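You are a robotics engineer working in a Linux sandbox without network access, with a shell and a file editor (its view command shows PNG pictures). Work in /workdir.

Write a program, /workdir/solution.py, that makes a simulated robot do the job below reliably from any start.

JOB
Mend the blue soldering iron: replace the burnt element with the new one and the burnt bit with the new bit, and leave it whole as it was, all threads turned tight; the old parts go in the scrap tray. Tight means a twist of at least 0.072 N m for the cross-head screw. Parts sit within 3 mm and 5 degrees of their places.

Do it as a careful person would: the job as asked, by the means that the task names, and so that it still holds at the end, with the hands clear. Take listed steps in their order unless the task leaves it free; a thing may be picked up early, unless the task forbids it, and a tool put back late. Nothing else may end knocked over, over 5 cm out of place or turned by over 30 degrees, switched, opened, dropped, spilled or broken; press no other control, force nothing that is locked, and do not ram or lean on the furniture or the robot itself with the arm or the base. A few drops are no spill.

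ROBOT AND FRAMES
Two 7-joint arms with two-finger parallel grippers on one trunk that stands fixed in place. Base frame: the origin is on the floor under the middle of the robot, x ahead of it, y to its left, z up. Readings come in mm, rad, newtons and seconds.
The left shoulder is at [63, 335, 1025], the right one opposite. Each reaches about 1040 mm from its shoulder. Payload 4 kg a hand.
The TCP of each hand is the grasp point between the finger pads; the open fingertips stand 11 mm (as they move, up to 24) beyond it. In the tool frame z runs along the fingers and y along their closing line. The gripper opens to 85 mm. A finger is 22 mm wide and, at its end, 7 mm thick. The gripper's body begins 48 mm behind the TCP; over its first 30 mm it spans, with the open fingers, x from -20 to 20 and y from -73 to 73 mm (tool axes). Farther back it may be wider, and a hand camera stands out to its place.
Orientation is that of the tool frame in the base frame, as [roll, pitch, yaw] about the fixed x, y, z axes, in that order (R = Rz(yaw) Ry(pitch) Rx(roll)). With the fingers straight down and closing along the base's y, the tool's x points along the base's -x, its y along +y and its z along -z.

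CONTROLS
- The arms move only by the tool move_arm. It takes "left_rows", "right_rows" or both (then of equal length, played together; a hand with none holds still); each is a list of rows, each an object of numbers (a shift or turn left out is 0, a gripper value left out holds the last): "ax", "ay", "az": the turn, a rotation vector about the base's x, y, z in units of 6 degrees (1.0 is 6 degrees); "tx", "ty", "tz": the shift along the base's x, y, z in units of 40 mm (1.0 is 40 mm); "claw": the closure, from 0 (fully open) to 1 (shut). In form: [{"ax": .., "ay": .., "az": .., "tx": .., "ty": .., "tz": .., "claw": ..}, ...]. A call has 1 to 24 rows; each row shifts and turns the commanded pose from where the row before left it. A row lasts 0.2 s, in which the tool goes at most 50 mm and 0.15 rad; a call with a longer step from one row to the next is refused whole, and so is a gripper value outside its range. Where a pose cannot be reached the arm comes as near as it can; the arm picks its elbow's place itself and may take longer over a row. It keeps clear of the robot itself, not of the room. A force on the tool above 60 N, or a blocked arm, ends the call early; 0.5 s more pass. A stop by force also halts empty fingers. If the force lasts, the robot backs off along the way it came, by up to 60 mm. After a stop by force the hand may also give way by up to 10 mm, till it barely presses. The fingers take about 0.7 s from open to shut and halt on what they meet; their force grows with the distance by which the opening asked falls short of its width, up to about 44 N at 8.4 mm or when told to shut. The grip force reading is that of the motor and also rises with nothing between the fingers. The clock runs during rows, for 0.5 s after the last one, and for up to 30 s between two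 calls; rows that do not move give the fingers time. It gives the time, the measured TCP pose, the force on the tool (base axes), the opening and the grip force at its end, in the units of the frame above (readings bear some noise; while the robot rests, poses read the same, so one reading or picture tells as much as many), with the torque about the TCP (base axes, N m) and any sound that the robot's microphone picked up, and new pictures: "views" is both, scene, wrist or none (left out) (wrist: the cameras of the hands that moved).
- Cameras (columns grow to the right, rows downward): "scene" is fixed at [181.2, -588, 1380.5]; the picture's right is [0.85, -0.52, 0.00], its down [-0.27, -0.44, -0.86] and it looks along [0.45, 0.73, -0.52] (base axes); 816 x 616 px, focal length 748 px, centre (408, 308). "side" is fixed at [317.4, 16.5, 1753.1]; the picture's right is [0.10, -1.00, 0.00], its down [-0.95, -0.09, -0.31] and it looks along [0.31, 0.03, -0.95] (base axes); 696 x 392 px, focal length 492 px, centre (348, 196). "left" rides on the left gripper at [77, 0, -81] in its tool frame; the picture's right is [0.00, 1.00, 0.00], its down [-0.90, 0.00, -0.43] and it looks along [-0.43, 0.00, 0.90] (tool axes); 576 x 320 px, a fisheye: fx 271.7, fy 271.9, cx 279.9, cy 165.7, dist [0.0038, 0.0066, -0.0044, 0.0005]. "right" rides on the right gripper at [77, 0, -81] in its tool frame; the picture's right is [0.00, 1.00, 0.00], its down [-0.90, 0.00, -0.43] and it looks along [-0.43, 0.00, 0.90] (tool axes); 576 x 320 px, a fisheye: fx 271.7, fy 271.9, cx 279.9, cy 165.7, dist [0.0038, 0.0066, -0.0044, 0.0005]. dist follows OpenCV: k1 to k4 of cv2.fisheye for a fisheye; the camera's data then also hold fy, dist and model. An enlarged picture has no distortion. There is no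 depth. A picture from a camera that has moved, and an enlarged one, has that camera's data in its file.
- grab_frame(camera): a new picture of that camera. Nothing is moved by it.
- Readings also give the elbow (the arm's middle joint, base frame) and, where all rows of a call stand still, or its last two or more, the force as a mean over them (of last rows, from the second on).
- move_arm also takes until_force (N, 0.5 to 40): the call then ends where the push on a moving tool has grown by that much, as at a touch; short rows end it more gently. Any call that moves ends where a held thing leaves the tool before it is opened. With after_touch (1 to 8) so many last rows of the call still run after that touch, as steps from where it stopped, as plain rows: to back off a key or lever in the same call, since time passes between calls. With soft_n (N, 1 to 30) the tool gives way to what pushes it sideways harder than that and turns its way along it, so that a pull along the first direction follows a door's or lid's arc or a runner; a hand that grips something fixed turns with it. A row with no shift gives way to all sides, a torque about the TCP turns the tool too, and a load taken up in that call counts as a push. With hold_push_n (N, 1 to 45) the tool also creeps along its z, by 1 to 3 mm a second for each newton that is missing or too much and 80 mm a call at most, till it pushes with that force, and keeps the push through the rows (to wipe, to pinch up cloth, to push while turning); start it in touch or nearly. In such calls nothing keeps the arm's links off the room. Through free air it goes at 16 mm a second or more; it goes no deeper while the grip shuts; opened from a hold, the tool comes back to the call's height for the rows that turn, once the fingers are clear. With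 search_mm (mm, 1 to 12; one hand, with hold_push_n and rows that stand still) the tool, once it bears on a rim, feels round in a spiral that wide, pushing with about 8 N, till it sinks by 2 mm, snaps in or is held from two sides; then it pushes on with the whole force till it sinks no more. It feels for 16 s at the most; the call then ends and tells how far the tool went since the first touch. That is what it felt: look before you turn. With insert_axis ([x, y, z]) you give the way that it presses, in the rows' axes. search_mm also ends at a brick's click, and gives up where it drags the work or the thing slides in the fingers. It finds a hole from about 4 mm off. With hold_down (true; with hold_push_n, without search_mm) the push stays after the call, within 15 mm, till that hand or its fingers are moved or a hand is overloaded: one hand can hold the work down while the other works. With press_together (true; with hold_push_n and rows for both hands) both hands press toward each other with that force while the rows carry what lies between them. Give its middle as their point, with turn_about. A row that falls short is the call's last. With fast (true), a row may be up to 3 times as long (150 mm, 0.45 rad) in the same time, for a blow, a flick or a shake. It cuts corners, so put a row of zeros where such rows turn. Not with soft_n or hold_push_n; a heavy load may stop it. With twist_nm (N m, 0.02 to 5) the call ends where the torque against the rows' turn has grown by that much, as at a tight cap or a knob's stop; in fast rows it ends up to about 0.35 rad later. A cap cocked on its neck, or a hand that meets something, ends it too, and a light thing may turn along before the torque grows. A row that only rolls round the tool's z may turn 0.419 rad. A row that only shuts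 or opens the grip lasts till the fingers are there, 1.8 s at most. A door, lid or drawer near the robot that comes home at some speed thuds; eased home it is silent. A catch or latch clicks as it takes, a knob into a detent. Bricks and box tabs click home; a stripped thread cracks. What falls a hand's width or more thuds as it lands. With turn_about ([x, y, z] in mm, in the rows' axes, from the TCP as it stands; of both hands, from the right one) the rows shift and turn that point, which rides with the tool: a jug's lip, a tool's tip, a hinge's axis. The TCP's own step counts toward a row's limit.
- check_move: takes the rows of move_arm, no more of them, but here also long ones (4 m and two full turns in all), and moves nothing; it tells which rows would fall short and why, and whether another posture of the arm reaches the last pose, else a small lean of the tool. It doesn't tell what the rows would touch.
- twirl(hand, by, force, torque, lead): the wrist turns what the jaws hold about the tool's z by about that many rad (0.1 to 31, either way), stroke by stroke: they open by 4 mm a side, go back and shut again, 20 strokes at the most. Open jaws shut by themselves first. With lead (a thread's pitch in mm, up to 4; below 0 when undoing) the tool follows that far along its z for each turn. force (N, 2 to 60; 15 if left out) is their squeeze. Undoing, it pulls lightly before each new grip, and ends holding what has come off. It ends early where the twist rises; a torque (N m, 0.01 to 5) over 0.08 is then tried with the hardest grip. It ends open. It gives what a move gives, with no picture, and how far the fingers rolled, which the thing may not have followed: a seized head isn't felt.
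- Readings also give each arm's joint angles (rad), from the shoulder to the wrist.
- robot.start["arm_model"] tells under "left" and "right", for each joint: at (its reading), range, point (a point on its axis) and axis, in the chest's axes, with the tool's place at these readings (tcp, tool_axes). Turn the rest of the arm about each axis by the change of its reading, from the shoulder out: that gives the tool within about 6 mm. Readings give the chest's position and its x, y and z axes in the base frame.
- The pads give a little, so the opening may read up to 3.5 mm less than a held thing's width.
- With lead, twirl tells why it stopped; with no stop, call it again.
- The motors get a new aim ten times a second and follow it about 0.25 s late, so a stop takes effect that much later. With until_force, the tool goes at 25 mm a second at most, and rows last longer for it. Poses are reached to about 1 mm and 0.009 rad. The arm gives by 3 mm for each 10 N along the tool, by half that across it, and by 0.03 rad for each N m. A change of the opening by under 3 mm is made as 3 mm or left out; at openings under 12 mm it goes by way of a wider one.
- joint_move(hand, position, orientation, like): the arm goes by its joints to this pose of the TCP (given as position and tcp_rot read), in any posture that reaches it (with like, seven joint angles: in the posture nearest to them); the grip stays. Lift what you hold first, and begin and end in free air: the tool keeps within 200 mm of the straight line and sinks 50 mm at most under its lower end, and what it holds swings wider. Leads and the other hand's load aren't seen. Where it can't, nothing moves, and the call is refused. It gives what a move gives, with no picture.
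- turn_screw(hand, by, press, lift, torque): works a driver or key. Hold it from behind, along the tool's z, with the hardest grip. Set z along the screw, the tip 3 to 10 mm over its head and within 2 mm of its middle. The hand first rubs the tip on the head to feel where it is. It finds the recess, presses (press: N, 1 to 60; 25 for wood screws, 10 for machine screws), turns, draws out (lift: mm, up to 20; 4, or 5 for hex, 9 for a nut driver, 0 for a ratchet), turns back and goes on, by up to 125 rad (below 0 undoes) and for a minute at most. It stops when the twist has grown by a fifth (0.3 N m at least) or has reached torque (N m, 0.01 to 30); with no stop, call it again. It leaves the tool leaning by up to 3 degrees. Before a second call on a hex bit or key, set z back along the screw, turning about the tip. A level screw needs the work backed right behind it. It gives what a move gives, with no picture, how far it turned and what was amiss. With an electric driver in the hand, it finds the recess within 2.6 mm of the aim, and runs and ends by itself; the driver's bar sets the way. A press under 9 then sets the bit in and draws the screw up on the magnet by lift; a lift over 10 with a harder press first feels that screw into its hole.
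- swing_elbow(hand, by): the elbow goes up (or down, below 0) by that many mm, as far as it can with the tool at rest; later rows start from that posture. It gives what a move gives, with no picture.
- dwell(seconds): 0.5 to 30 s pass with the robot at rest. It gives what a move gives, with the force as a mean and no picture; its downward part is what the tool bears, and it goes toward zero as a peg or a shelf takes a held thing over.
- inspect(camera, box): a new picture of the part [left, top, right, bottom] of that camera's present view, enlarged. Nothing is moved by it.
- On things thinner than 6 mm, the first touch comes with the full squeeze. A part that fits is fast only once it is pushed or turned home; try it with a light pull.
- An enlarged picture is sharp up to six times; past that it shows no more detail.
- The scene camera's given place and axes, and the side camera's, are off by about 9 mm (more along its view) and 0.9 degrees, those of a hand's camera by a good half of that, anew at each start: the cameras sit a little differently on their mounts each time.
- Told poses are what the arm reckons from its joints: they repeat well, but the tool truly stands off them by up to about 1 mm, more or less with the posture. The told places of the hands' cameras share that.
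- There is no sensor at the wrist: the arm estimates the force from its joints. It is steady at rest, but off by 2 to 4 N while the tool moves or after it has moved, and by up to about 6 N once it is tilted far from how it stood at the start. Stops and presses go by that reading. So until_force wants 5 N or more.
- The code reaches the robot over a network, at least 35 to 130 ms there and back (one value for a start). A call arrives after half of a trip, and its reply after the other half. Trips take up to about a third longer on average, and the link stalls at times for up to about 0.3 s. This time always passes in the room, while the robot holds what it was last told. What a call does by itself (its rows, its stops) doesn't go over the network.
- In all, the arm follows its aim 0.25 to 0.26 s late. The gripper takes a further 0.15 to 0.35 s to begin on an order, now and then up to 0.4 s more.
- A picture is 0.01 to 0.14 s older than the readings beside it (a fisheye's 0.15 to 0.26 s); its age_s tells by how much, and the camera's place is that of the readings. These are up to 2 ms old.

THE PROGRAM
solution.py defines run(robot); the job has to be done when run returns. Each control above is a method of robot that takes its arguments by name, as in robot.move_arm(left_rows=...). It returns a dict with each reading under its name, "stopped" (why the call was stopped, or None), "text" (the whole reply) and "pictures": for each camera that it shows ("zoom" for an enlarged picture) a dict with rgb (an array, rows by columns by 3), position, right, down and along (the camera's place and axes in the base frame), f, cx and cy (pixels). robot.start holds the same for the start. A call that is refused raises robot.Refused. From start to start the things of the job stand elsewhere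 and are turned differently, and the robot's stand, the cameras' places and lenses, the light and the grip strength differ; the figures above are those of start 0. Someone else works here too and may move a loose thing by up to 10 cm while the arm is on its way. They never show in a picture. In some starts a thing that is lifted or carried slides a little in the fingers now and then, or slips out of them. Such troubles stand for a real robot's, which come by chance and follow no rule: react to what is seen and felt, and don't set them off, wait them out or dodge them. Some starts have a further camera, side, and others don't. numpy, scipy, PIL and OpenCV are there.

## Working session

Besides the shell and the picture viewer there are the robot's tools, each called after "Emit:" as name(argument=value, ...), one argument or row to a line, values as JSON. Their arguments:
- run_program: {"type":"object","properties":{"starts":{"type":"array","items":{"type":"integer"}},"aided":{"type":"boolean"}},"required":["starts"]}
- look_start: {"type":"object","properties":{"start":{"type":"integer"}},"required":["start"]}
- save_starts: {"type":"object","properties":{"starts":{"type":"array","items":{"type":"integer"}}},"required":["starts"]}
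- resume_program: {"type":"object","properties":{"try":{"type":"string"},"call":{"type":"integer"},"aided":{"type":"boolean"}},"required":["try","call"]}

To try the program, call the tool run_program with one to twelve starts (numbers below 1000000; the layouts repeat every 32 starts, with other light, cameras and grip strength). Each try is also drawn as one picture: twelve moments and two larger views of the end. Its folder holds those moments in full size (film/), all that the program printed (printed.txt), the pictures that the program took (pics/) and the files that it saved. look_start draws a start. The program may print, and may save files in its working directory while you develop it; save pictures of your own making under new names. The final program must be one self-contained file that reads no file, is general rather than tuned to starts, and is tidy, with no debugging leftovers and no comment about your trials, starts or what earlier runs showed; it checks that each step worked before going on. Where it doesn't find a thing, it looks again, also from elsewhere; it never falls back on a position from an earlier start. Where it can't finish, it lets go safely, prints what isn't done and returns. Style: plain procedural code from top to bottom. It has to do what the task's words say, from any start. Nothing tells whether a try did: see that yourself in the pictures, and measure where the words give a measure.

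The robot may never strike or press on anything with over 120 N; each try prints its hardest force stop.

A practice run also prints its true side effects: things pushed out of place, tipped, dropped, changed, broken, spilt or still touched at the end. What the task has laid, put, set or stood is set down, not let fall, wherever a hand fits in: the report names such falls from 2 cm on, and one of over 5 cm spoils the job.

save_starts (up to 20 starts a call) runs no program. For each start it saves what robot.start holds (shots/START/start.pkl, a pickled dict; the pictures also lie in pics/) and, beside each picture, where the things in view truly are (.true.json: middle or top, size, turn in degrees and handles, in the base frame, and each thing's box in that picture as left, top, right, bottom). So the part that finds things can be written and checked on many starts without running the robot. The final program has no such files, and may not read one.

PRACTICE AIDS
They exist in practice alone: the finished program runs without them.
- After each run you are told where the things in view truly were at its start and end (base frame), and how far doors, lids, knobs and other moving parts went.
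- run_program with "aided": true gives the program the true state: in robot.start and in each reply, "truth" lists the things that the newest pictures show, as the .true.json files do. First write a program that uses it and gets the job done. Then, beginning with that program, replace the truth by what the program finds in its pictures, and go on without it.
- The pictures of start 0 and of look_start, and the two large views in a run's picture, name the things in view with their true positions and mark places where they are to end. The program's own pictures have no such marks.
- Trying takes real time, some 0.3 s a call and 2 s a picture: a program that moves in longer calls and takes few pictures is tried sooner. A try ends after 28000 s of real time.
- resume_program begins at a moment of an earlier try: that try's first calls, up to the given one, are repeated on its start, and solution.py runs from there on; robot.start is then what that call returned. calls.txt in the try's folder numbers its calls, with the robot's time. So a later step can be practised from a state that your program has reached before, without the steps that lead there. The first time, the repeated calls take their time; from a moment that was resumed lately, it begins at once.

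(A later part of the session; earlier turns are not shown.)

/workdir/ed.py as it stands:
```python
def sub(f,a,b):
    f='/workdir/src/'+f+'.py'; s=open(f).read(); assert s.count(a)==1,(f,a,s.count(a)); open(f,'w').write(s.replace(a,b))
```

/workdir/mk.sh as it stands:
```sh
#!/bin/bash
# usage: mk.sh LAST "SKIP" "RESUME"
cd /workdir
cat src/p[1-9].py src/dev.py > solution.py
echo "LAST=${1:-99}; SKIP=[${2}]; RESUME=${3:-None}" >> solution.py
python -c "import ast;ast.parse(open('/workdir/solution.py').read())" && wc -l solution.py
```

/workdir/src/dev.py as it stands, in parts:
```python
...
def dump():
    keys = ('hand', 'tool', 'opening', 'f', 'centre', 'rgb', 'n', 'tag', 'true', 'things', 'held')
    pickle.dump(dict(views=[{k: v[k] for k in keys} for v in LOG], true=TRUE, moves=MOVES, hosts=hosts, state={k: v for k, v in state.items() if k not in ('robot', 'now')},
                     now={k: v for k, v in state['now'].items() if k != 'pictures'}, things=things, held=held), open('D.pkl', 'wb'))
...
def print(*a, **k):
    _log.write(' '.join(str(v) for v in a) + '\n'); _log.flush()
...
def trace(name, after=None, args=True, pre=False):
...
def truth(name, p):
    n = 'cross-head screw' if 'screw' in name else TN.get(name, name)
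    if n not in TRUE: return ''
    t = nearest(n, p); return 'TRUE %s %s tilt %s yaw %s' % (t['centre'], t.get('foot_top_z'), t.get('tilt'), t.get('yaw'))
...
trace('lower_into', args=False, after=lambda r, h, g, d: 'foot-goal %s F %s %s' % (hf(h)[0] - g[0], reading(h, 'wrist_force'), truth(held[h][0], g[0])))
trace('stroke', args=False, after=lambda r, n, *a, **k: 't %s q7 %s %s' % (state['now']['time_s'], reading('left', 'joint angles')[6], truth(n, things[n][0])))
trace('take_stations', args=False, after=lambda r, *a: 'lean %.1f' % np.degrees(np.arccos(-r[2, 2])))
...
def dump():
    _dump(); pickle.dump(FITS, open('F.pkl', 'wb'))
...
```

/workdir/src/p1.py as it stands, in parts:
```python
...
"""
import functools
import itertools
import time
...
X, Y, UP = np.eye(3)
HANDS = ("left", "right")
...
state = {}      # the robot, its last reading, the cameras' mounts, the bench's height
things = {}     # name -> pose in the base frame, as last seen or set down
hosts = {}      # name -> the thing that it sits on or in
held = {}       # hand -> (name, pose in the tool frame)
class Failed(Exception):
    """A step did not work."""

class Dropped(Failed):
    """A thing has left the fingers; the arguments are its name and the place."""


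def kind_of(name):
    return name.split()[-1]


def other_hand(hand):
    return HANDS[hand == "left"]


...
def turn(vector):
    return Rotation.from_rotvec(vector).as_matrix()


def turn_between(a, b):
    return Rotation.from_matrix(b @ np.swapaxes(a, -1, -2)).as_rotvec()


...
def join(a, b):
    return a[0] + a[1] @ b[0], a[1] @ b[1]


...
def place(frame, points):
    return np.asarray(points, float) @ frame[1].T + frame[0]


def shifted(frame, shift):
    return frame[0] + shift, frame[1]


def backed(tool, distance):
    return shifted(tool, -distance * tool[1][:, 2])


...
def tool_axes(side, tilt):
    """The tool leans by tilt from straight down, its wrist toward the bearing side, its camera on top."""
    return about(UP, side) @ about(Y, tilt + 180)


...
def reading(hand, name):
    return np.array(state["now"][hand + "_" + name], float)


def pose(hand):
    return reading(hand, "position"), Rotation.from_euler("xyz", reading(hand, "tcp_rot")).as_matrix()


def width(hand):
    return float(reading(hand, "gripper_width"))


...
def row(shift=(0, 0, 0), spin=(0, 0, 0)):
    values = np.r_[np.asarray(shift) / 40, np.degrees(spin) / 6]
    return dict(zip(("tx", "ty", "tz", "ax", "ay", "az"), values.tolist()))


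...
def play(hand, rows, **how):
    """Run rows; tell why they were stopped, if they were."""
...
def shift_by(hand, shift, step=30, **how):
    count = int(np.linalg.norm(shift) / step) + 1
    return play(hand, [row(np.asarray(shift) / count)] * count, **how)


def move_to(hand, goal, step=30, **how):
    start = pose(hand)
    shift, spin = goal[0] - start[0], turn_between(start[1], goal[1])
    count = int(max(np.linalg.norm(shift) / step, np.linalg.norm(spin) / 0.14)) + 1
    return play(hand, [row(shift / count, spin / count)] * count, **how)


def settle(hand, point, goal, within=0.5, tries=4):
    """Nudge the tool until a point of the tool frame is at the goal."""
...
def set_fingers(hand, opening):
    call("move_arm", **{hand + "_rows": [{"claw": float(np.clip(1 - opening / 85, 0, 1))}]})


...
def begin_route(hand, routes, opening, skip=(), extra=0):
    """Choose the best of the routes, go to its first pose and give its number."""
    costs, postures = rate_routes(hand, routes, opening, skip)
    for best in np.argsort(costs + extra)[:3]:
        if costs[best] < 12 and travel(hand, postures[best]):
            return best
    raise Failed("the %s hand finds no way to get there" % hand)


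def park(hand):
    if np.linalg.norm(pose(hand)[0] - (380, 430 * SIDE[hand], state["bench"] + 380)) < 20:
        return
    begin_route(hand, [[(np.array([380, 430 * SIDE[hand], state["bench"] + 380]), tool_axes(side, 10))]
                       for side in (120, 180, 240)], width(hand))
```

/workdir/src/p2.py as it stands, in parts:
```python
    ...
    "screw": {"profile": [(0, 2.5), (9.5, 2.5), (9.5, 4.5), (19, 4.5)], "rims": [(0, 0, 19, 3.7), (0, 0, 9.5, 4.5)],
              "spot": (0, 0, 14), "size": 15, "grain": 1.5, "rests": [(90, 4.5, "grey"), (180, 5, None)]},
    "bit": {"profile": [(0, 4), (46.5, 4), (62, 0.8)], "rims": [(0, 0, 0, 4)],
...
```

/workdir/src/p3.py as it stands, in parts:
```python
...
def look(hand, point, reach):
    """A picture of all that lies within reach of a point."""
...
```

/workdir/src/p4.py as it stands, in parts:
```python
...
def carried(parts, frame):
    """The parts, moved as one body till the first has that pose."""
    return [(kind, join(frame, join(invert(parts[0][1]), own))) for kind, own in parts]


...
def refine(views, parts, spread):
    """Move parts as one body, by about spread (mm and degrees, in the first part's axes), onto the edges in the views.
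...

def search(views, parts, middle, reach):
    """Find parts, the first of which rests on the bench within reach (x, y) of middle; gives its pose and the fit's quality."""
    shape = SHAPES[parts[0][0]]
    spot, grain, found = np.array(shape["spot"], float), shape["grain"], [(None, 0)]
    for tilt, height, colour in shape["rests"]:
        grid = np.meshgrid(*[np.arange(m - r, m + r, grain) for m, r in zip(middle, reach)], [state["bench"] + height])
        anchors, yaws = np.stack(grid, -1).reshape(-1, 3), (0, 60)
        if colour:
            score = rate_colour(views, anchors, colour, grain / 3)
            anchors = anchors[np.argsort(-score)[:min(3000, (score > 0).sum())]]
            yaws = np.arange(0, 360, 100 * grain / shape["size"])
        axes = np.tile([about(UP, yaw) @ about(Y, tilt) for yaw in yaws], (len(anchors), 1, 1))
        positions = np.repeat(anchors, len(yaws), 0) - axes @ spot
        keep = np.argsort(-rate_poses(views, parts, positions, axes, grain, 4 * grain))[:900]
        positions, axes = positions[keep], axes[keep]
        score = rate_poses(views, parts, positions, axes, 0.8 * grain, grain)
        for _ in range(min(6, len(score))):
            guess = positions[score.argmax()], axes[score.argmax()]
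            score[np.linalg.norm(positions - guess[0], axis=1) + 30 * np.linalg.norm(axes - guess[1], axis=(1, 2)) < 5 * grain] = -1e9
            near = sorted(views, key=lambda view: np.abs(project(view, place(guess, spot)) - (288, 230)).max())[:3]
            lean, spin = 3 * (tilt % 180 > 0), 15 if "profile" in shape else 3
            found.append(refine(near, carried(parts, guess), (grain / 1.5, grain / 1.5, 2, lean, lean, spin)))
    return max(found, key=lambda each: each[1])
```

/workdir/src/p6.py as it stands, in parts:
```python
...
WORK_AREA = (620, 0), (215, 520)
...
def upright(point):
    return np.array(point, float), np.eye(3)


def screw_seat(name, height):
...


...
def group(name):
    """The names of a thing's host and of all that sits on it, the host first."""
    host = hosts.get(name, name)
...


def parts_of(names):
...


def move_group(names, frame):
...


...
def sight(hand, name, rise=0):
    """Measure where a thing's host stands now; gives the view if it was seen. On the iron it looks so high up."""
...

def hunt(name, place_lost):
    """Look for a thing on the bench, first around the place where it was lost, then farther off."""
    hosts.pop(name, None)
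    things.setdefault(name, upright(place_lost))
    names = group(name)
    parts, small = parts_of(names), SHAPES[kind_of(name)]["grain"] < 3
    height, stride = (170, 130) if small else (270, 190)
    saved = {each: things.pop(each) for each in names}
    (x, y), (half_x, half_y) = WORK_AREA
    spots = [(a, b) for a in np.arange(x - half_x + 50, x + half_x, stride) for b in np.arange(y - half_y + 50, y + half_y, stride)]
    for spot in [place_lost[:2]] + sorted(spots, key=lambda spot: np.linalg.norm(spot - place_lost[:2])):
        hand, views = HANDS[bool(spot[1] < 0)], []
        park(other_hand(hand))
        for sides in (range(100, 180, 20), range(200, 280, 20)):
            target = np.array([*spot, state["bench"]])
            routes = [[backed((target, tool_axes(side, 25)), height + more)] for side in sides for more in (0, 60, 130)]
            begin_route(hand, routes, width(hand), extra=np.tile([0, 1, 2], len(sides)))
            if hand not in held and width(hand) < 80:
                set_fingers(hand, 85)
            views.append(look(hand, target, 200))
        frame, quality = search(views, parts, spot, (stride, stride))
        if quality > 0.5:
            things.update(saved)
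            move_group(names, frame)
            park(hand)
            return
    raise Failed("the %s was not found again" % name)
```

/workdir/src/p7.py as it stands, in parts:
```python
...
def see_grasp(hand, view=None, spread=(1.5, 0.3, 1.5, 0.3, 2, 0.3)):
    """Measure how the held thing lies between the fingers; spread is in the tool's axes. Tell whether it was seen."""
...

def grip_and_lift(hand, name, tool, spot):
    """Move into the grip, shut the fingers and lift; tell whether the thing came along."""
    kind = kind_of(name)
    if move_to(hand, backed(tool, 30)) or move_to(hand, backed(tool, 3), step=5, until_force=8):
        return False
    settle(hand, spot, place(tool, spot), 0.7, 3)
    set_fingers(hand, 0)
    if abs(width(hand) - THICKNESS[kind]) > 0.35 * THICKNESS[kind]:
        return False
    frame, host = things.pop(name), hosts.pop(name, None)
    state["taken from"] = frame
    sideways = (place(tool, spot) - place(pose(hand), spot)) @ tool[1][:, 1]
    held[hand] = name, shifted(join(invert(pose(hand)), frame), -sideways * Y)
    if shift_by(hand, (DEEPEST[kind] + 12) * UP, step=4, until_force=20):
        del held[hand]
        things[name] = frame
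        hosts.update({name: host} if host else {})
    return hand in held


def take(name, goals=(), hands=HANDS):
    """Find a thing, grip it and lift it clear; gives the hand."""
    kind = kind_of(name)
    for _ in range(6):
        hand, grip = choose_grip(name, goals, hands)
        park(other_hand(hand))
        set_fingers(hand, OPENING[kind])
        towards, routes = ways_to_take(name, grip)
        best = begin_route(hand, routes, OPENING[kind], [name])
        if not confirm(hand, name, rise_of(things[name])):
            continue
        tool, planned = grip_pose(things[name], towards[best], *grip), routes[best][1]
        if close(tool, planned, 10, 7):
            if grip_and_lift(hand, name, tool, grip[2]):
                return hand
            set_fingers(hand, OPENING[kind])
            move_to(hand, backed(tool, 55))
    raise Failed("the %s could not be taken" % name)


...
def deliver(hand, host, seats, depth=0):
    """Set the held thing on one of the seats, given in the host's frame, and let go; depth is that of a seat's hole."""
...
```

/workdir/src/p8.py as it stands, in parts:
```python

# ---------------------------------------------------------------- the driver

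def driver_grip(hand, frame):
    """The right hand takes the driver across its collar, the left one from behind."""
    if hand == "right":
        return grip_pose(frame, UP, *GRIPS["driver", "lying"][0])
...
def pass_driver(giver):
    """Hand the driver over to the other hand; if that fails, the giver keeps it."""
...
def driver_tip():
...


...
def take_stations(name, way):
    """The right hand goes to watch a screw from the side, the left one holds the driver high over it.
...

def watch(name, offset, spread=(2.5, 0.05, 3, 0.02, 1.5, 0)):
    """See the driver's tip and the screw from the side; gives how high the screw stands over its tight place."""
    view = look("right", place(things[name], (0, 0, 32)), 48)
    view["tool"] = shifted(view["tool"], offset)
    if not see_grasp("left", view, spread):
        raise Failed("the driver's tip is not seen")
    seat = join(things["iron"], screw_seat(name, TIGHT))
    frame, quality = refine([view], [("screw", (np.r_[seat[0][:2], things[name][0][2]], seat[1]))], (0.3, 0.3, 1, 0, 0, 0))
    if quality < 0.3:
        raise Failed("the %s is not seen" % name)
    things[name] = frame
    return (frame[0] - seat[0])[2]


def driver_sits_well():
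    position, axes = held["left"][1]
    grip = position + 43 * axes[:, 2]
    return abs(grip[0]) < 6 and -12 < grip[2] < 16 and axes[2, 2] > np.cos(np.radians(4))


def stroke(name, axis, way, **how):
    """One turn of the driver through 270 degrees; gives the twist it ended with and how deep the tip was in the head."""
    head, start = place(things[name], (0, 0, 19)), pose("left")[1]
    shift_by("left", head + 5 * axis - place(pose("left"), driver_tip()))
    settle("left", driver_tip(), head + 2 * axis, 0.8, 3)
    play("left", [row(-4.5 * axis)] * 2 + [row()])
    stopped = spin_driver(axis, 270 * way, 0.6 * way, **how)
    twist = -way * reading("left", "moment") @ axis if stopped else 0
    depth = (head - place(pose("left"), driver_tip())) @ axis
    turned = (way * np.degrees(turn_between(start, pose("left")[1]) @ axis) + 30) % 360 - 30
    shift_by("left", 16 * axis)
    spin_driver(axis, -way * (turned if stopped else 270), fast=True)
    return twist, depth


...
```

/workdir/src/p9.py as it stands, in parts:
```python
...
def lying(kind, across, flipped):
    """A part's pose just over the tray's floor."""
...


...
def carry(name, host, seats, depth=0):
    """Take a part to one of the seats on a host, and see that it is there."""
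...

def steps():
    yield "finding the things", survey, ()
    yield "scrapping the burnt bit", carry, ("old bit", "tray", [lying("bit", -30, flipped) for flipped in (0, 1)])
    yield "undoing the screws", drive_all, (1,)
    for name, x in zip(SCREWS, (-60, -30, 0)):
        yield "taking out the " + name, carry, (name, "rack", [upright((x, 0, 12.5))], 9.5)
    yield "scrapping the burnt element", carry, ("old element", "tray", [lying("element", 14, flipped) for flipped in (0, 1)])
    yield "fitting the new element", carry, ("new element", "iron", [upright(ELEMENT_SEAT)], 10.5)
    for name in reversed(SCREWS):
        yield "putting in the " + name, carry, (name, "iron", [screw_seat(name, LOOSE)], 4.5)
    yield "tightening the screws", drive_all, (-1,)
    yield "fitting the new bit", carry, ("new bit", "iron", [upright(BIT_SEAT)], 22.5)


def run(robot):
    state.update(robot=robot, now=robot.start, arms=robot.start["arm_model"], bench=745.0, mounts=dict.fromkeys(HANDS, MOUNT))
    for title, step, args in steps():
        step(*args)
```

```bash
cd /workdir && python - <<'EOF'
from ed import sub
s=open('src/p8.py').read()
a=s.index('def watch('); b=s.index('def driver_sits_well(')
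s=s[:a]+'''def watch(name, iron_seen, spread=(2.5, 0.05, 3, 0.02, 1.5, 0)):
    """See the driver's tip and the screw from the side; gives how high the screw stands over its tight place.

    iron_seen is where the right hand sees the iron; it ties that hand's view to the left hand's.
    """
    seat = join(things["iron"], screw_seat(name, TIGHT))
    for _ in range(3):
        view = look("right", place(things[name], (0, 0, 32)), 48)
        view["tool"] = shifted(view["tool"], things["iron"][0] - iron_seen)
        expected = np.r_[seat[0][:2], things[name][0][2]], seat[1]
        frame, quality = refine([view], [("screw", expected)], (0.6, 0.6, 1, 1.5, 1.5, 0))
        if see_grasp("left", view, spread) and quality > 0.27:
            things[name] = frame
            return (frame[0] - seat[0])[2]
        spread = 1.5 * np.array(spread)
    raise Failed("the %s or the driver's tip is not seen" % name)


'''+s[b:]
a=s.index('def stroke(')
s=s[:a]+'''def aim_driver(name, axes, way):
    """Bring the driver's tip over a screw and measure both from several sides; gives where the right hand sees the iron."""
    axis = -axes[:, 2]
    sight("left", "iron")
    move_to("left", (place(things[name], (0, 0, 19)) + 18 * axis - axes @ driver_tip(), axes), step=8, until_force=10)
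    seen, quality = refine([look("right", things["iron"][0] + 10 * UP, 48)], parts_of(group("iron")), (2, 2, 2, 0, 0, 0.3))
    if quality < 0.4 or not sight("left", "iron"):
        raise Failed("the iron is not seen")
    watch(name, seen[0])
    shift_by("left", place(things[name], (0, 0, 19)) + 12 * axis - place(pose("left"), driver_tip()))
    first = things["iron"]
    spin_driver(axis, 180 * way, fast=True)
    if sight("left", "iron"):       # the camera's errors cancel between opposite sides
        move_group(group("iron"), ((first[0] + things["iron"][0]) / 2, first[1]))
    watch(name, seen[0])
    spin_driver(axis, -90 * way, fast=True)
    watch(name, seen[0], (0.05, 1, 0.05, 0.5, 0.02, 0))
    spin_driver(axis, -90 * way, fast=True)
    return seen[0]


def stroke(name, axis, way, **how):
    """One turn of the driver through 270 degrees; gives the twist against it, if that stopped it."""
    head, start = place(things[name], (0, 0, 19)), pose("left")[1]
    shift_by("left", head + 5 * axis - place(pose("left"), driver_tip()))
    settle("left", driver_tip(), head + 2 * axis, 0.8, 3)
    play("left", [row(-4.5 * axis)] * 2 + [row()])
    stopped = spin_driver(axis, 270 * way, STROKE_RISE * way, **how)
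    twist = -way * reading("left", "moment") @ axis if stopped else 0
    turned = (way * np.degrees(turn_between(start, pose("left")[1]) @ axis) + 30) % 360 - 30
    shift_by("left", 16 * axis)
    spin_driver(axis, -way * (turned if stopped else 270), fast=True)
    return twist


def drive(name, way):
    """Undo (way 1) or tighten (way -1) a screw; tell whether that is done, or the driver has to be gripped anew."""
    axes = take_stations(name, way)
    axis, high = -axes[:, 2], pose("left")
    try:
        iron_seen, twist, undone = aim_driver(name, axes, way), 0, 0
        for _ in range(25):
            height = watch(name, iron_seen)
            undone = max(height, undone + STROKE_RISE) if height > 3.7 else height      # a free screw rises no further
            if undone > 5.4 if way > 0 else twist > 0.45 and height < 1:
                return True
            if not driver_sits_well():
                return False
            twist = stroke(name, axis, way, **{"fast": True} if way > 0 else {"fast": bool(height > 1.2), "twist_nm": 0.5})
        raise Failed("the %s does not turn" % name)
    finally:
        shift_by("left", 20 * axis)
        move_to("left", (high[0], turn(axis * (turn_between(high[1], pose("left")[1]) @ axis)) @ high[1]), step=10)


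def drive_all(way, waiting):
    """Fetch the driver, undo or tighten the screws in the list, striking them off, and put the driver back."""
    for _ in range(40):
        try:
            if not held and not waiting and "driver's place" not in state:
                return
            if not held:
                take("driver", hands=["right"])
                state.setdefault("driver's place", shifted(state["taken from"], 6 * UP))
            elif "right" in held and not waiting:
                park("left")
                deliver("right", None, [state["driver's place"]])
                del state["driver's place"]
                park("right")
            elif "right" in held:
                pass_driver("right")
            elif not waiting or not driver_sits_well():
                pass_driver("left")
            elif drive(waiting[0], way):
                del waiting[0]
        except Dropped as lost:
            hunt(*lost.args)
    raise Failed("the work with the driver could not be finished")
'''
s=s.replace('''# ---------------------------------------------------------------- the driver
''','''# ---------------------------------------------------------------- the driver

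STROKE_RISE = 0.6       # of a screw in one stroke of 270 degrees

''')
open('src/p8.py','w').write(s)

sub('p2','''"rests": [(90, 4.5, "grey"), (180, 5, None)]}''','''"rests": [(180, 5, None), (90, 4.5, "grey")]}''')
sub('p7','''    if shift_by(hand, (DEEPEST[kind] + 12) * UP, step=4, until_force=20):
        del held[hand]
        things[name] = frame
        hosts.update({name: host} if host else {})
    return hand in held
''','''    if shift_by(hand, (DEEPEST[kind] + 12) * UP, step=4, until_force=15 if kind == "screw" else 40):
        del held[hand]
        things[name] = frame
        hosts.update({name: host} if host else {})
        back_off(hand, kind, 55)
        raise Failed("the %s does not come off" % name)
    return True
''')
sub('p7','''def grip_and_lift(hand, name, tool, spot):''','''def back_off(hand, kind, distance):
    set_fingers(hand, OPENING[kind])
    move_to(hand, backed(pose(hand), distance), step=15)


def grip_and_lift(hand, name, tool, spot):''')
sub('p7','''            set_fingers(hand, OPENING[kind])
            move_to(hand, backed(tool, 55))
''','''            back_off(hand, kind, 55)
''')
sub('p7','''            set_fingers(hand, OPENING[kind])
            move_to(hand, backed(pose(hand), 55 if depth else 90), step=15)
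''','''            back_off(hand, kind, 55 if depth else 90)
''')
s=open('src/p9.py').read()
a=s.index('def steps():')
s=s[:a]+'''def take_out(name, hole):
    """Move a screw from the iron to a hole of the rack; if it does not come, undo it further."""
    if state.pop("stuck", None) == name:
        drive_all(1, [name])
    try:
        carry(name, "rack", [upright((hole, 0, 12.5))], 9.5)
    except Failed:
        state["stuck"] = name if hosts.get(name) == "iron" else None
        raise


def clear_hands():
    """Set down what a hand holds, the driver at its place and a part in the tray, and move the hands away."""
    try:
        if "driver's place" in state:
            drive_all(1, [])
        for hand, (name, _) in list(held.items()):
            deliver(hand, "tray", [lying(kind_of(name), 40, flipped) for flipped in (0, 1)])
    except Dropped as lost:
        things[lost.args[0]] = upright(np.r_[lost.args[1][:2], state["bench"]])
    except (Failed, state["robot"].Refused):
        for hand in list(held):
            name, grasp = held.pop(hand)
            shift_by(hand, (state["bench"] - pose(hand)[0][2]) * UP, step=5, until_force=6)
            things[name] = join(pose(hand), grasp)
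            back_off(hand, kind_of(name), 60)
    for hand in HANDS:
        with contextlib.suppress(Failed):
            park(hand)


def steps():
    yield "finding the things", survey, ()
    yield "scrapping the burnt bit", carry, ("old bit", "tray", [lying("bit", -30, flipped) for flipped in (0, 1)])
    yield "undoing the screws", drive_all, (1, list(SCREWS))
    for name, hole in zip(SCREWS, (-60, -30, 0)):
        yield "taking out the " + name, take_out, (name, hole)
    yield "scrapping the burnt element", carry, ("old element", "tray", [lying("element", 14, flipped) for flipped in (0, 1)])
    yield "fitting the new element", carry, ("new element", "iron", [upright(ELEMENT_SEAT)], 10.5)
    for name in reversed(SCREWS):
        yield "putting in the " + name, carry, (name, "iron", [screw_seat(name, LOOSE)], 4.5)
    yield "tightening the screws", drive_all, (-1, list(SCREWS))
    yield "fitting the new bit", carry, ("new bit", "iron", [upright(BIT_SEAT)], 22.5)


def attempt(title, step, args):
    """Do a step, with up to three tries; tell whether it worked."""
    for _ in range(3):
        try:
            step(*args)
            return True
        except (Failed, state["robot"].Refused) as trouble:
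            print("Trouble in %s: %s" % (title, trouble))
            clear_hands()
    return False


def run(robot):
    state.update(robot=robot, now=robot.start, arms=robot.start["arm_model"], bench=745.0, mounts=dict.fromkeys(HANDS, MOUNT))
    plan = list(steps())
    for number, step in enumerate(plan):
        if not attempt(*step):
            print("Not done: " + "; ".join(title for title, _, _ in plan[number:]) + ".")
            return
    print("The iron is mended.")
'''
open('src/p9.py','w').write(s)
sub('p1','import functools\n','import contextlib\nimport functools\n')
sub('dev','''            step(*args)
''','''            if not attempt(title, traced(step), args): print('GAVE UP'); break
''')
sub('dev','''def run(robot):''','''def traced(step):
    def g(*a):
        import traceback
        try: return step(*a)
        except Exception:
            print(traceback.format_exc()[-900:]); dump(); raise
    return g
def run(robot):''')
sub('dev','''trace('stroke', args=False, after=lambda r, n, *a, **k: 't %s q7 %s %s' % (state['now']['time_s'], reading('left', 'joint angles')[6], truth(n, things[n][0])))''',
'''trace('stroke', args=False, after=lambda r, n, *a, **k: 't %s %s' % (state['now']['time_s'], truth(n, things[n][0])))
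_spin = spin_driver
def spin_driver(axis, degrees, rise=0, **how):
    r = _spin(axis, degrees, rise, **how)
    if rise: print('  spun', 'tip-head', (place(pose('left'), driver_tip()) - place(things[state['screw']], (0, 0, 19))), 'F', reading('left', 'wrist_force'), 'M', reading('left', 'moment'))
    return r
_drive = drive
def drive(name, way):
    state['screw'] = name
    return _drive(name, way)
_js = joint_step
def joint_step(hand, angles):
    r = _js(hand, angles)
    if not r: print('  JOINT STEP FAILED', hand, reading(hand, 'joint angles'), angles)
    return r''')
EOF
sed -n '/^def drive(/,/^def drive_all/p' src/p8.py
```

```text
def drive(name, way):
    """Undo (way 1) or tighten (way -1) a screw; tell whether that is done, or the driver has to be gripped anew."""
    axes = take_stations(name, way)
    axis, high = -axes[:, 2], pose("left")
    try:
        iron_seen, twist, undone = aim_driver(name, axes, way), 0, 0
        for _ in range(25):
            height = watch(name, iron_seen)
            undone = max(height, undone + STROKE_RISE) if height > 3.7 else height      # a free screw rises no further
            if undone > 5.4 if way > 0 else twist > 0.45 and height < 1:
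                return True
            if not driver_sits_well():
                return False
            twist = stroke(name, axis, way, **{"fast": True} if way > 0 else {"fast": bool(height > 1.2), "twist_nm": 0.5})
        raise Failed("the %s does not turn" % name)
    finally:
        shift_by("left", 20 * axis)
        move_to("left", (high[0], turn(axis * (turn_between(high[1], pose("left")[1]) @ axis)) @ high[1]), step=10)


def drive_all(way, waiting):
```

```bash
cd /workdir && python - <<'EOF'
from ed import sub
s=open('src/p8.py').read()
a=s.index('def drive(name'); b=s.index('def drive_all(')
s=s[:a]+'''def drive(name, way):
    """Undo (way 1) or tighten (way -1) a screw; tell whether that is done, or the driver has to be gripped anew."""
    axes = take_stations(name, way)
    axis, high = -axes[:, 2], pose("left")
    iron_seen, twist, undone = aim_driver(name, axes, way), 0, 0
    for _ in range(25):
        height = watch(name, iron_seen)
        undone = max(height, undone + STROKE_RISE) if height > 3.7 else height      # a free screw rises no further
        done = undone > 5.4 if way > 0 else twist > 0.45 and height < 1
        if done or not driver_sits_well():
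            move_to("left", high, step=10)
            return done
        if way > 0:
            stroke(name, axis, way, fast=True)
        else:
            twist = stroke(name, axis, way, fast=bool(height > 1.2), twist_nm=0.5)
    move_to("left", high, step=10)
    raise Failed("the %s does not turn" % name)


'''+s[b:]
open('src/p8.py','w').write(s)

s=open('src/p6.py').read()
a=s.index('def hunt(')
s=s[:a]+'''def look_over(spot, height):
    """Two views of a spot on the bench, from different sides."""
    hand, target, views = HANDS[bool(spot[1] < 0)], np.array([*spot, state["bench"]]), []
    park(other_hand(hand))
    for sides in (range(100, 180, 20), range(200, 280, 20)):
        routes = [[backed((target, tool_axes(side, 25)), height + more)] for side in sides for more in (0, 60, 130)]
        with contextlib.suppress(NoWay):
            begin_route(hand, routes, width(hand), extra=np.tile([0, 1, 2], len(sides)))
            if hand not in held and width(hand) < 80:
                set_fingers(hand, 85)
            views.append(look(hand, target, 200))
    return views


def hunt(name, place_lost):
    """Look for a thing on the bench, first around the place where it was lost, then farther off."""
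    hosts.pop(name, None)
    names, shape = group(name), SHAPES[kind_of(name)]
    last_known = {each: things.pop(each) for each in names if each in things}
    parts = [(kind_of(each), last_known.get(each, upright(place_lost))) for each in names]
    twins = [place(frame, shape["spot"]) for each, frame in things.items() if kind_of(each) == kind_of(name)]
    height, stride = (170, 130) if shape["grain"] < 3 else (270, 190)
    spots = itertools.product(*[np.arange(middle - half + 50, middle + half, stride) for middle, half in zip(*WORK_AREA)])
    for spot in [place_lost[:2]] + sorted(spots, key=lambda spot: np.linalg.norm(spot - place_lost[:2])):
        views = look_over(spot, height)
        frame, quality = search(views, parts, spot, (stride, stride), twins) if views else (None, 0)
        if quality > 0.5:
            things.update(zip(names, [own for _, own in carried(parts, frame)]))
            park(views[0]["hand"])
            return
    things.update(last_known)
    raise Failed("the %s was not found again" % name)
'''
open('src/p6.py','w').write(s)
sub('p4','''def search(views, parts, middle, reach):
    """Find parts, the first of which rests on the bench within reach (x, y) of middle; gives its pose and the fit's quality."""
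''','''def search(views, parts, middle, reach, twins=()):
    """Find parts, the first of which rests on the bench within reach (x, y) of middle; gives its pose and the fit's quality.

    twins are the places of other things of the same shape, which are passed over.
    """
''')
sub('p4','''        if colour:
            score = rate_colour''','''        for twin in twins:
            anchors = anchors[np.linalg.norm((anchors - twin)[:, :2], axis=1) > min(1.5 * shape["size"], 70)]
        if colour:
            score = rate_colour''')
sub('p1','''class Dropped(Failed):''','''class NoWay(Failed):
    """An arm cannot get to a place."""


class Dropped(Failed):''')
sub('p1','''    raise Failed("the %s hand finds no way''','''    raise NoWay("the %s hand finds no way''')
sub('p7','''    kind = kind_of(name)
    for _ in range(6):
        hand, grip = choose_grip''','''    kind = kind_of(name)
    if name not in things:
        hunt(name, np.array([*WORK_AREA[0], state["bench"]]))
    for _ in range(6):
        hand, grip = choose_grip''')
sub('p9','''    except Dropped as lost:
        things[lost.args[0]] = upright(np.r_[lost.args[1][:2], state["bench"]])
    except (Failed''','''    except (Failed''')
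EOF
./mk.sh 99 && python t_ref.py | head -12
```

```text
1508 solution.py
(276, 'move_arm', 612.9) [0.297, 0.894, -0.749, 0.543, 0.681, 1.693, 2.58] [-0.138, 0.988, -0.337, 1.895, 1.08, -0.977, -0.113] [657.3, 50.5, 1065.5] [640.8, -27.8, 905.5]
(278, 'move_arm', 616.4) [0.297, 0.726, -0.742, 0.646, 0.698, 1.642, 2.534] [-0.14, 0.988, -0.337, 1.895, 1.08, -0.977, -0.112] [638.0, 50.9, 1145.9] [640.8, -27.8, 905.4]
(279, 'joint_move', 618.6) [0.297, 0.724, -0.742, 0.648, 0.7, 1.642, 2.532] [-0.29, 0.614, -0.403, 2.129, 1.173, -0.958, -0.3] [637.9, 50.6, 1146.3] [570.3, -65.9, 1029.9]
joint_move right [-0.29  0.61 -0.4   2.13  1.18 -0.96 -0.31] [ 571.  -66. 1030.]
joint_move right [ 0.02  0.94 -0.52  2.11  0.44 -1.37  0.22] [ 619.   27. 1030.]
joint_move right [ 0.29  1.02 -0.73  2.06 -0.24 -1.65  0.44] [ 619.   53. 1030.]
joint_move right [ 0.5   0.93 -1.03  1.96 -1.02 -1.83  0.79] [ 533.   40. 1030.]
joint_move right [ 0.57  1.22 -0.84  1.71 -0.81 -1.74  0.75] [595.  89. 906.]
joint_move left [ 0.11  0.51 -0.83  1.06  0.6   1.49  2.43] [ 567.   86. 1146.]
joint_move left [ 0.41  0.45 -0.12  1.1   0.17  1.44  2.13] [ 555.  108. 1109.]
joint_move left [ 0.71  0.38  0.58  1.15 -0.26  1.39  1.82] [ 570.  134. 1147.]
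joint_move left [ 0.58  0.61  0.54  0.77 -0.35  1.54  1.81] [ 644.  105. 1147.]
```

Emit:
run_program(
  starts=[0,1,3,5],
  aided=true,
)

```text
start 0: the program ran to its end; ended at 160 s after 59 calls; force stops 0; side effects: none; picture: runs/027_start0/film.png
truly, at the start (base frame, mm): new element middle [552.0, 212.0, 789.0], turned 19.0 degrees; new bit middle [655.0, 275.0, 777.0], turned -89.0 degrees; cross-head screw middle [636.0, 101.0, 882.0], turned -90.0 degrees; cross-head screw middle [603.0, 120.0, 882.0], turned -90.0 degrees; burnt element middle [625.0, 120.0, 918.0], turned -90.0 degrees; burnt bit middle [625.0, 120.0, 977.0], turned -90.0 degrees; iron scrap top [656.0, -192.0, 744.0], turned -108.0 degrees
truly, at the end (base frame, mm): new element middle [552.0, 212.0, 789.0], turned 19.0 degrees; new bit middle [655.0, 275.0, 777.0], turned -89.0 degrees; cross-head screw middle [636.0, 101.0, 882.0], turned -90.0 degrees; cross-head screw middle [603.0, 120.0, 882.0], turned -90.0 degrees; burnt element middle [625.0, 120.0, 918.0], turned -90.0 degrees; burnt bit middle [550.0, 96.0, 744.0], turned 0.0 degrees; iron scrap top [656.0, -192.0, 744.0], turned -108.0 degrees

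start 1: the program ran to its end; ended at 840 s after 397 calls; force stops 0; side effects: none; picture: runs/027_start1/film.png
truly, at the start (base frame, mm): new element middle [452.0, 423.0, 760.0], turned 107.0 degrees; new bit middle [620.0, 376.0, 777.0], turned -55.0 degrees; cross-head screw middle [586.0, 101.0, 882.0], turned -90.0 degrees; cross-head screw middle [586.0, 139.0, 882.0], turned -90.0 degrees; cross-head screw middle [553.0, 120.0, 882.0], turned -90.0 degrees; burnt element middle [575.0, 120.0, 918.0], turned -90.0 degrees; burnt bit middle [575.0, 120.0, 977.0], turned -90.0 degrees; iron scrap top [585.0, -230.0, 744.0], turned -90.0 degrees
truly, at the end (base frame, mm): new element middle [452.0, 423.0, 760.0], turned 107.0 degrees; new bit middle [620.0, 376.0, 777.0], turned -55.0 degrees; cross-head screw middle [586.0, 101.0, 883.0], turned 87.0 degrees; cross-head screw middle [586.0, 139.0, 882.0], turned -90.0 degrees; cross-head screw middle [553.0, 120.0, 887.0], turned 17.0 degrees; burnt element middle [575.0, 120.0, 918.0], turned -90.0 degrees; burnt bit middle [584.0, -260.0, 748.0], turned -91.0 degrees; iron scrap top [585.0, -230.0, 744.0], turned -90.0 degrees; spares block middle [594.0, 413.0, 751.0], turned -55.0 degrees

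start 3: the program ran to its end; ended at 1877 s after 896 calls; force stops 0; side effects: none; picture: runs/027_start3/film.png
truly, at the start (base frame, mm): new element middle [550.0, 232.0, 789.0], turned -80.0 degrees; new bit middle [683.0, 296.0, 777.0], turned -83.0 degrees; cross-head screw middle [686.0, 89.0, 882.0], turned -90.0 degrees; cross-head screw middle [653.0, 70.0, 882.0], turned -90.0 degrees; burnt element middle [675.0, 70.0, 918.0], turned -90.0 degrees; burnt bit middle [675.0, 70.0, 977.0], turned -90.0 degrees; iron scrap top [730.0, -316.0, 744.0], turned -81.0 degrees; cross screwdriver middle [540.0, -126.0, 755.0], turned 65.0 degrees
truly, at the end (base frame, mm): new element middle [675.0, 70.0, 918.0], turned -90.0 degrees; new bit middle [683.0, 296.0, 777.0], turned -83.0 degrees; cross-head screw middle [686.0, 51.0, 887.0], turned 78.0 degrees; cross-head screw middle [686.0, 89.0, 887.0], turned 62.0 degrees; cross-head screw middle [653.0, 70.0, 887.0], turned 17.0 degrees; burnt element middle [730.0, -305.0, 764.0], turned 140.0 degrees; burnt bit middle [737.0, -347.0, 748.0], turned -81.0 degrees; iron scrap top [731.0, -316.0, 744.0], turned -80.0 degrees

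start 5: the program ran to its end; ended at 1150 s after 553 calls; force stops 0; side effects: none; picture: runs/027_start5/film.png
truly, at the start (base frame, mm): new element middle [528.0, -9.0, 789.0], turned -20.0 degrees; new bit middle [568.0, 154.0, 777.0], turned -70.0 degrees; cross-head screw middle [636.0, -11.0, 882.0], turned -90.0 degrees; cross-head screw middle [603.0, -30.0, 882.0], turned -90.0 degrees; burnt element middle [625.0, -30.0, 918.0], turned -90.0 degrees; burnt bit middle [625.0, -30.0, 977.0], turned -90.0 degrees; iron scrap top [712.0, -379.0, 744.0], turned -88.0 degrees; cross screwdriver middle [493.0, -269.0, 755.0], turned 53.0 degrees; spares block middle [552.0, 196.0, 751.0], turned -70.0 degrees; screw block middle [625.0, -197.0, 751.0], turned -81.0 degrees
truly, at the end (base frame, mm): new element middle [528.0, -9.0, 789.0], turned -20.0 degrees; new bit middle [568.0, 154.0, 777.0], turned -69.0 degrees; cross-head screw middle [636.0, -49.0, 887.0], turned 85.0 degrees; cross-head screw middle [636.0, -11.0, 887.0], turned 129.0 degrees; cross-head screw middle [603.0, -30.0, 887.0], turned -170.0 degrees; burnt element middle [625.0, -30.0, 918.0], turned -90.0 degrees; burnt bit middle [710.0, -349.0, 748.0], turned 91.0 degrees; iron scrap top [712.0, -378.0, 744.0], turned -89.0 degrees
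```

```bash
cd /workdir; for s in 0 1 3 5; do echo "##### $s"; ls runs/027_start$s | tr '\n' ' '; echo; tail -c 600 runs/027_start$s/printed.txt; grep -v "fit#" runs/027_start$s/log.txt | tail -22 | cut -c1-170; done; free -m
```

```text
##### 0
D.pkl F.pkl calls.txt cp0.pkl cp1.pkl film film.png log.txt pics printed.txt solution.py 
 route right 0 cost 288.1 [549.51 105.04 820.65] [ 0.64  1.05 -0.23  0.89  0.22  1.23  0.76]
Traceback (most recent call last):
  File "solution.py", line 1482, in g
    try: return step(*a)
                ~~~~^^^^
  File "solution.py", line 1292, in carry
    hand = take(name, [join(things[host], seat) for seat in seats])
  File "solution.py", line 1420, in g
    try: r = f(*a, **k)
             ~^^^^^^^^^
  File "solution.py", line 1031, in take
    best = begin_route(hand, routes, OPENING[kind], [name])
  File "solution.py", line 1446, in begin_route
    try: return _begin(hand, routes, opening, skip, extra)
                ~~~~~~^^^^^^^^^^^^^^^^^^^^^^^^^^^^^^^^^^^^
  File "solution.py", line 356, in begin_route
    raise NoWay("the %s hand finds no way to get there" % hand)
<run_path>.NoWay: the right hand finds no way to get there

Trouble in scrapping the burnt bit: the right hand finds no way to get there
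GAVE UP
=== END call 59 t 159.6 real 230
##### 1
D.pkl F.pkl calls.txt cp0.pkl cp1.pkl cp2.pkl film film.png log.txt pics printed.txt solution.py 
             ~^^^^^^^^^
  File "solution.py", line 1231, in drive
    axes = take_stations(name, way)
  File "solution.py", line 1420, in g
    try: r = f(*a, **k)
             ~^^^^^^^^^
  File "solution.py", line 1154, in take_stations
    side = sides[begin_route("right", watches, width("right"))]
                 ~~~~~~~~~~~^^^^^^^^^^^^^^^^^^^^^^^^^^^^^^^^^^
  File "solution.py", line 1446, in begin_route
    try: return _begin(hand, routes, opening, skip, extra)
                ~~~~~~^^^^^^^^^^^^^^^^^^^^^^^^^^^^^^^^^^^^
  File "solution.py", line 356, in begin_route
    raise NoWay("the %s hand finds no way to get there" % hand)
<run_path>.NoWay: the right hand finds no way to get there

Trouble in undoing the screws: the right hand finds no way to get there
>pass_driver (left) c 374 t 793.6
>deliver  c 386 t 817.4
   STOP 391 move_arm stopped in row 12 (right hand): TOUCH
GAVE UP
=== END call 394 t 840.2 real 1122
##### 3
D.pkl F.pkl calls.txt cp0.pkl cp1.pkl cp10.pkl cp11.pkl cp2.pkl cp3.pkl cp4.pkl cp5.pkl cp6.pkl cp7.pkl cp8.pkl cp9.pkl film film.png log.txt pics printed.txt solution.py 
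  File "solution.py", line 1267, in drive_all
    elif drive(waiting[0], way):
         ~~~~~^^^^^^^^^^^^^^^^^
  File "solution.py", line 1467, in drive
    return _drive(name, way)
  File "solution.py", line 1420, in g
    try: r = f(*a, **k)
             ~^^^^^^^^^
  File "solution.py", line 1233, in drive
    iron_seen, twist, undone = aim_driver(name, axes, way), 0, 0
                               ~~~~~~~~~~^^^^^^^^^^^^^^^^^
  File "solution.py", line 1201, in aim_driver
    raise Failed("the iron is not seen")
<run_path>.Failed: the iron is not seen

Trouble in tightening the screws: the iron is not seen
>pass_driver (left) c 863 t 1799.9
  JOINT STEP FAILED right [-0.43  1.18 -0.81  1.79  1.5  -0.59 -0.18] [-0.25  0.55 -0.27  1.75  0.73  0.38  0.08]
>deliver  c 884 t 1854.1
   STOP 889 move_arm stopped in row 12 (right hand): TOUCH
GAVE UP
=== END call 892 t 1876.7 real 2412
##### 5
D.pkl F.pkl calls.txt cp0.pkl cp1.pkl cp2.pkl film film.png log.txt pics printed.txt solution.py 
                ~~~~^^^^
  File "solution.py", line 1256, in drive_all
    take("driver", hands=["right"])
    ~~~~^^^^^^^^^^^^^^^^^^^^^^^^^^^
  File "solution.py", line 1420, in g
    try: r = f(*a, **k)
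             ~^^^^^^^^^
  File "solution.py", line 1031, in take
    best = begin_route(hand, routes, OPENING[kind], [name])
  File "solution.py", line 1446, in begin_route
    try: return _begin(hand, routes, opening, skip, extra)
                ~~~~~~^^^^^^^^^^^^^^^^^^^^^^^^^^^^^^^^^^^^
  File "solution.py", line 356, in begin_route
    raise NoWay("the %s hand finds no way to get there" % hand)
<run_path>.NoWay: the right hand finds no way to get there

Trouble in undoing the screws: the right hand finds no way to get there
>take (driver) c 551 t 1149.4
 choose_grip  -> (right,(90,86,(0,0,13))) 
 route right 0 cost 2469.5 [715.85  84.65 822.17] [ 0.69  1.49 -1.06  0.09  1.17  1.73  2.99]
GAVE UP
=== END call 552 t 1150.2 real 1592
               total        used        free      shared  buff/cache   available
Mem:            3984         279        3797          13          63        3705
Swap:              0           0           0
```

```bash
cd /workdir && cat > lg.sh <<'EOF'
#!/bin/bash
# lg.sh RUN FROMSTEP [TOSTEP] : compact log
awk -v a="=== step $2 " -v b="=== step ${3:-99} " 'index($0,a){p=1} index($0,b){p=0} p' /workdir/runs/$1/log.txt | grep -v "^ *fit#.*\('driver'\]\|\['screw'\]\)\|~~~\|\^^^\|^  File\|^    [a-z]*.*(.*)$\|^Traceback\|^$\|~^" | sed 's/  */ /g' | cut -c1-${W:-170}
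EOF
./lg.sh 027_start0 1 | head -40
```

```text
=== step 1 scrapping the burnt bit call 33 t 77.3 real 154
>take (old bit,(<[ 692.1 -173.6 758.6] z[-0.95 0.32 0. ]>,<[ 633.3 -153.8 758.6] z[ 0.95 -0.32 -0. ]>)) c 33 t 77.3
 choose_grip -> (right,(75,39,(0,0,18))) 
 fit#0 v [36] ['iron', 'element'] q 0.57 d [-2.8 0.89 -2.22] [ 0. 0. -0.05]
 fit#1 v [36] ['bit'] q 0.78 d [0.12 0.05 0.69] [-0.12 0.31 0. ]
 confirm (right,old bit,64.00) -> True 
 grip_and_lift -> True w 8.0 F [2.5 0.5 3.1]
take -> right 
>deliver c 41 t 120.8
 STOP 43 joint_move stopped (right hand): the held thing left the tool
 TEXT joint_move ['heard: thud']
>hunt (old bit,[546.34 67.25 962.62]) c 44 t 124.8
 search bit (<[550.5 65.7 744.3] z[-0.03 1. -0.01]>,0.71)
>take (old bit,(<[ 692.1 -173.6 758.6] z[-0.95 0.32 0. ]>,<[ 633.3 -153.8 758.6] z[ 0.95 -0.32 -0. ]>)) c 56 t 156.2
 choose_grip -> (right,(90,39,(0,0,21.50))) 
 route right 0 cost 288.1 [549.51 105.04 820.65] [ 0.64 1.05 -0.23 0.89 0.22 1.23 0.76]
<run_path>.NoWay: the right hand finds no way to get there
Trouble in scrapping the burnt bit: the right hand finds no way to get there
>take (old bit,(<[ 692.1 -173.6 758.6] z[-0.95 0.32 0. ]>,<[ 633.3 -153.8 758.6] z[ 0.95 -0.32 -0. ]>)) c 57 t 157.7
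 choose_grip -> (right,(90,39,(0,0,21.50))) 
 route right 0 cost 288.1 [549.51 105.04 820.65] [ 0.64 1.05 -0.23 0.89 0.22 1.23 0.76]
<run_path>.NoWay: the right hand finds no way to get there
Trouble in scrapping the burnt bit: the right hand finds no way to get there
>take (old bit,(<[ 692.1 -173.6 758.6] z[-0.95 0.32 0. ]>,<[ 633.3 -153.8 758.6] z[ 0.95 -0.32 -0. ]>)) c 58 t 158.7
 choose_grip -> (right,(90,39,(0,0,21.50))) 
 route right 0 cost 288.1 [549.51 105.04 820.65] [ 0.64 1.05 -0.23 0.89 0.22 1.23 0.76]
<run_path>.NoWay: the right hand finds no way to get there
Trouble in scrapping the burnt bit: the right hand finds no way to get there
GAVE UP
=== END call 59 t 159.6 real 230
```

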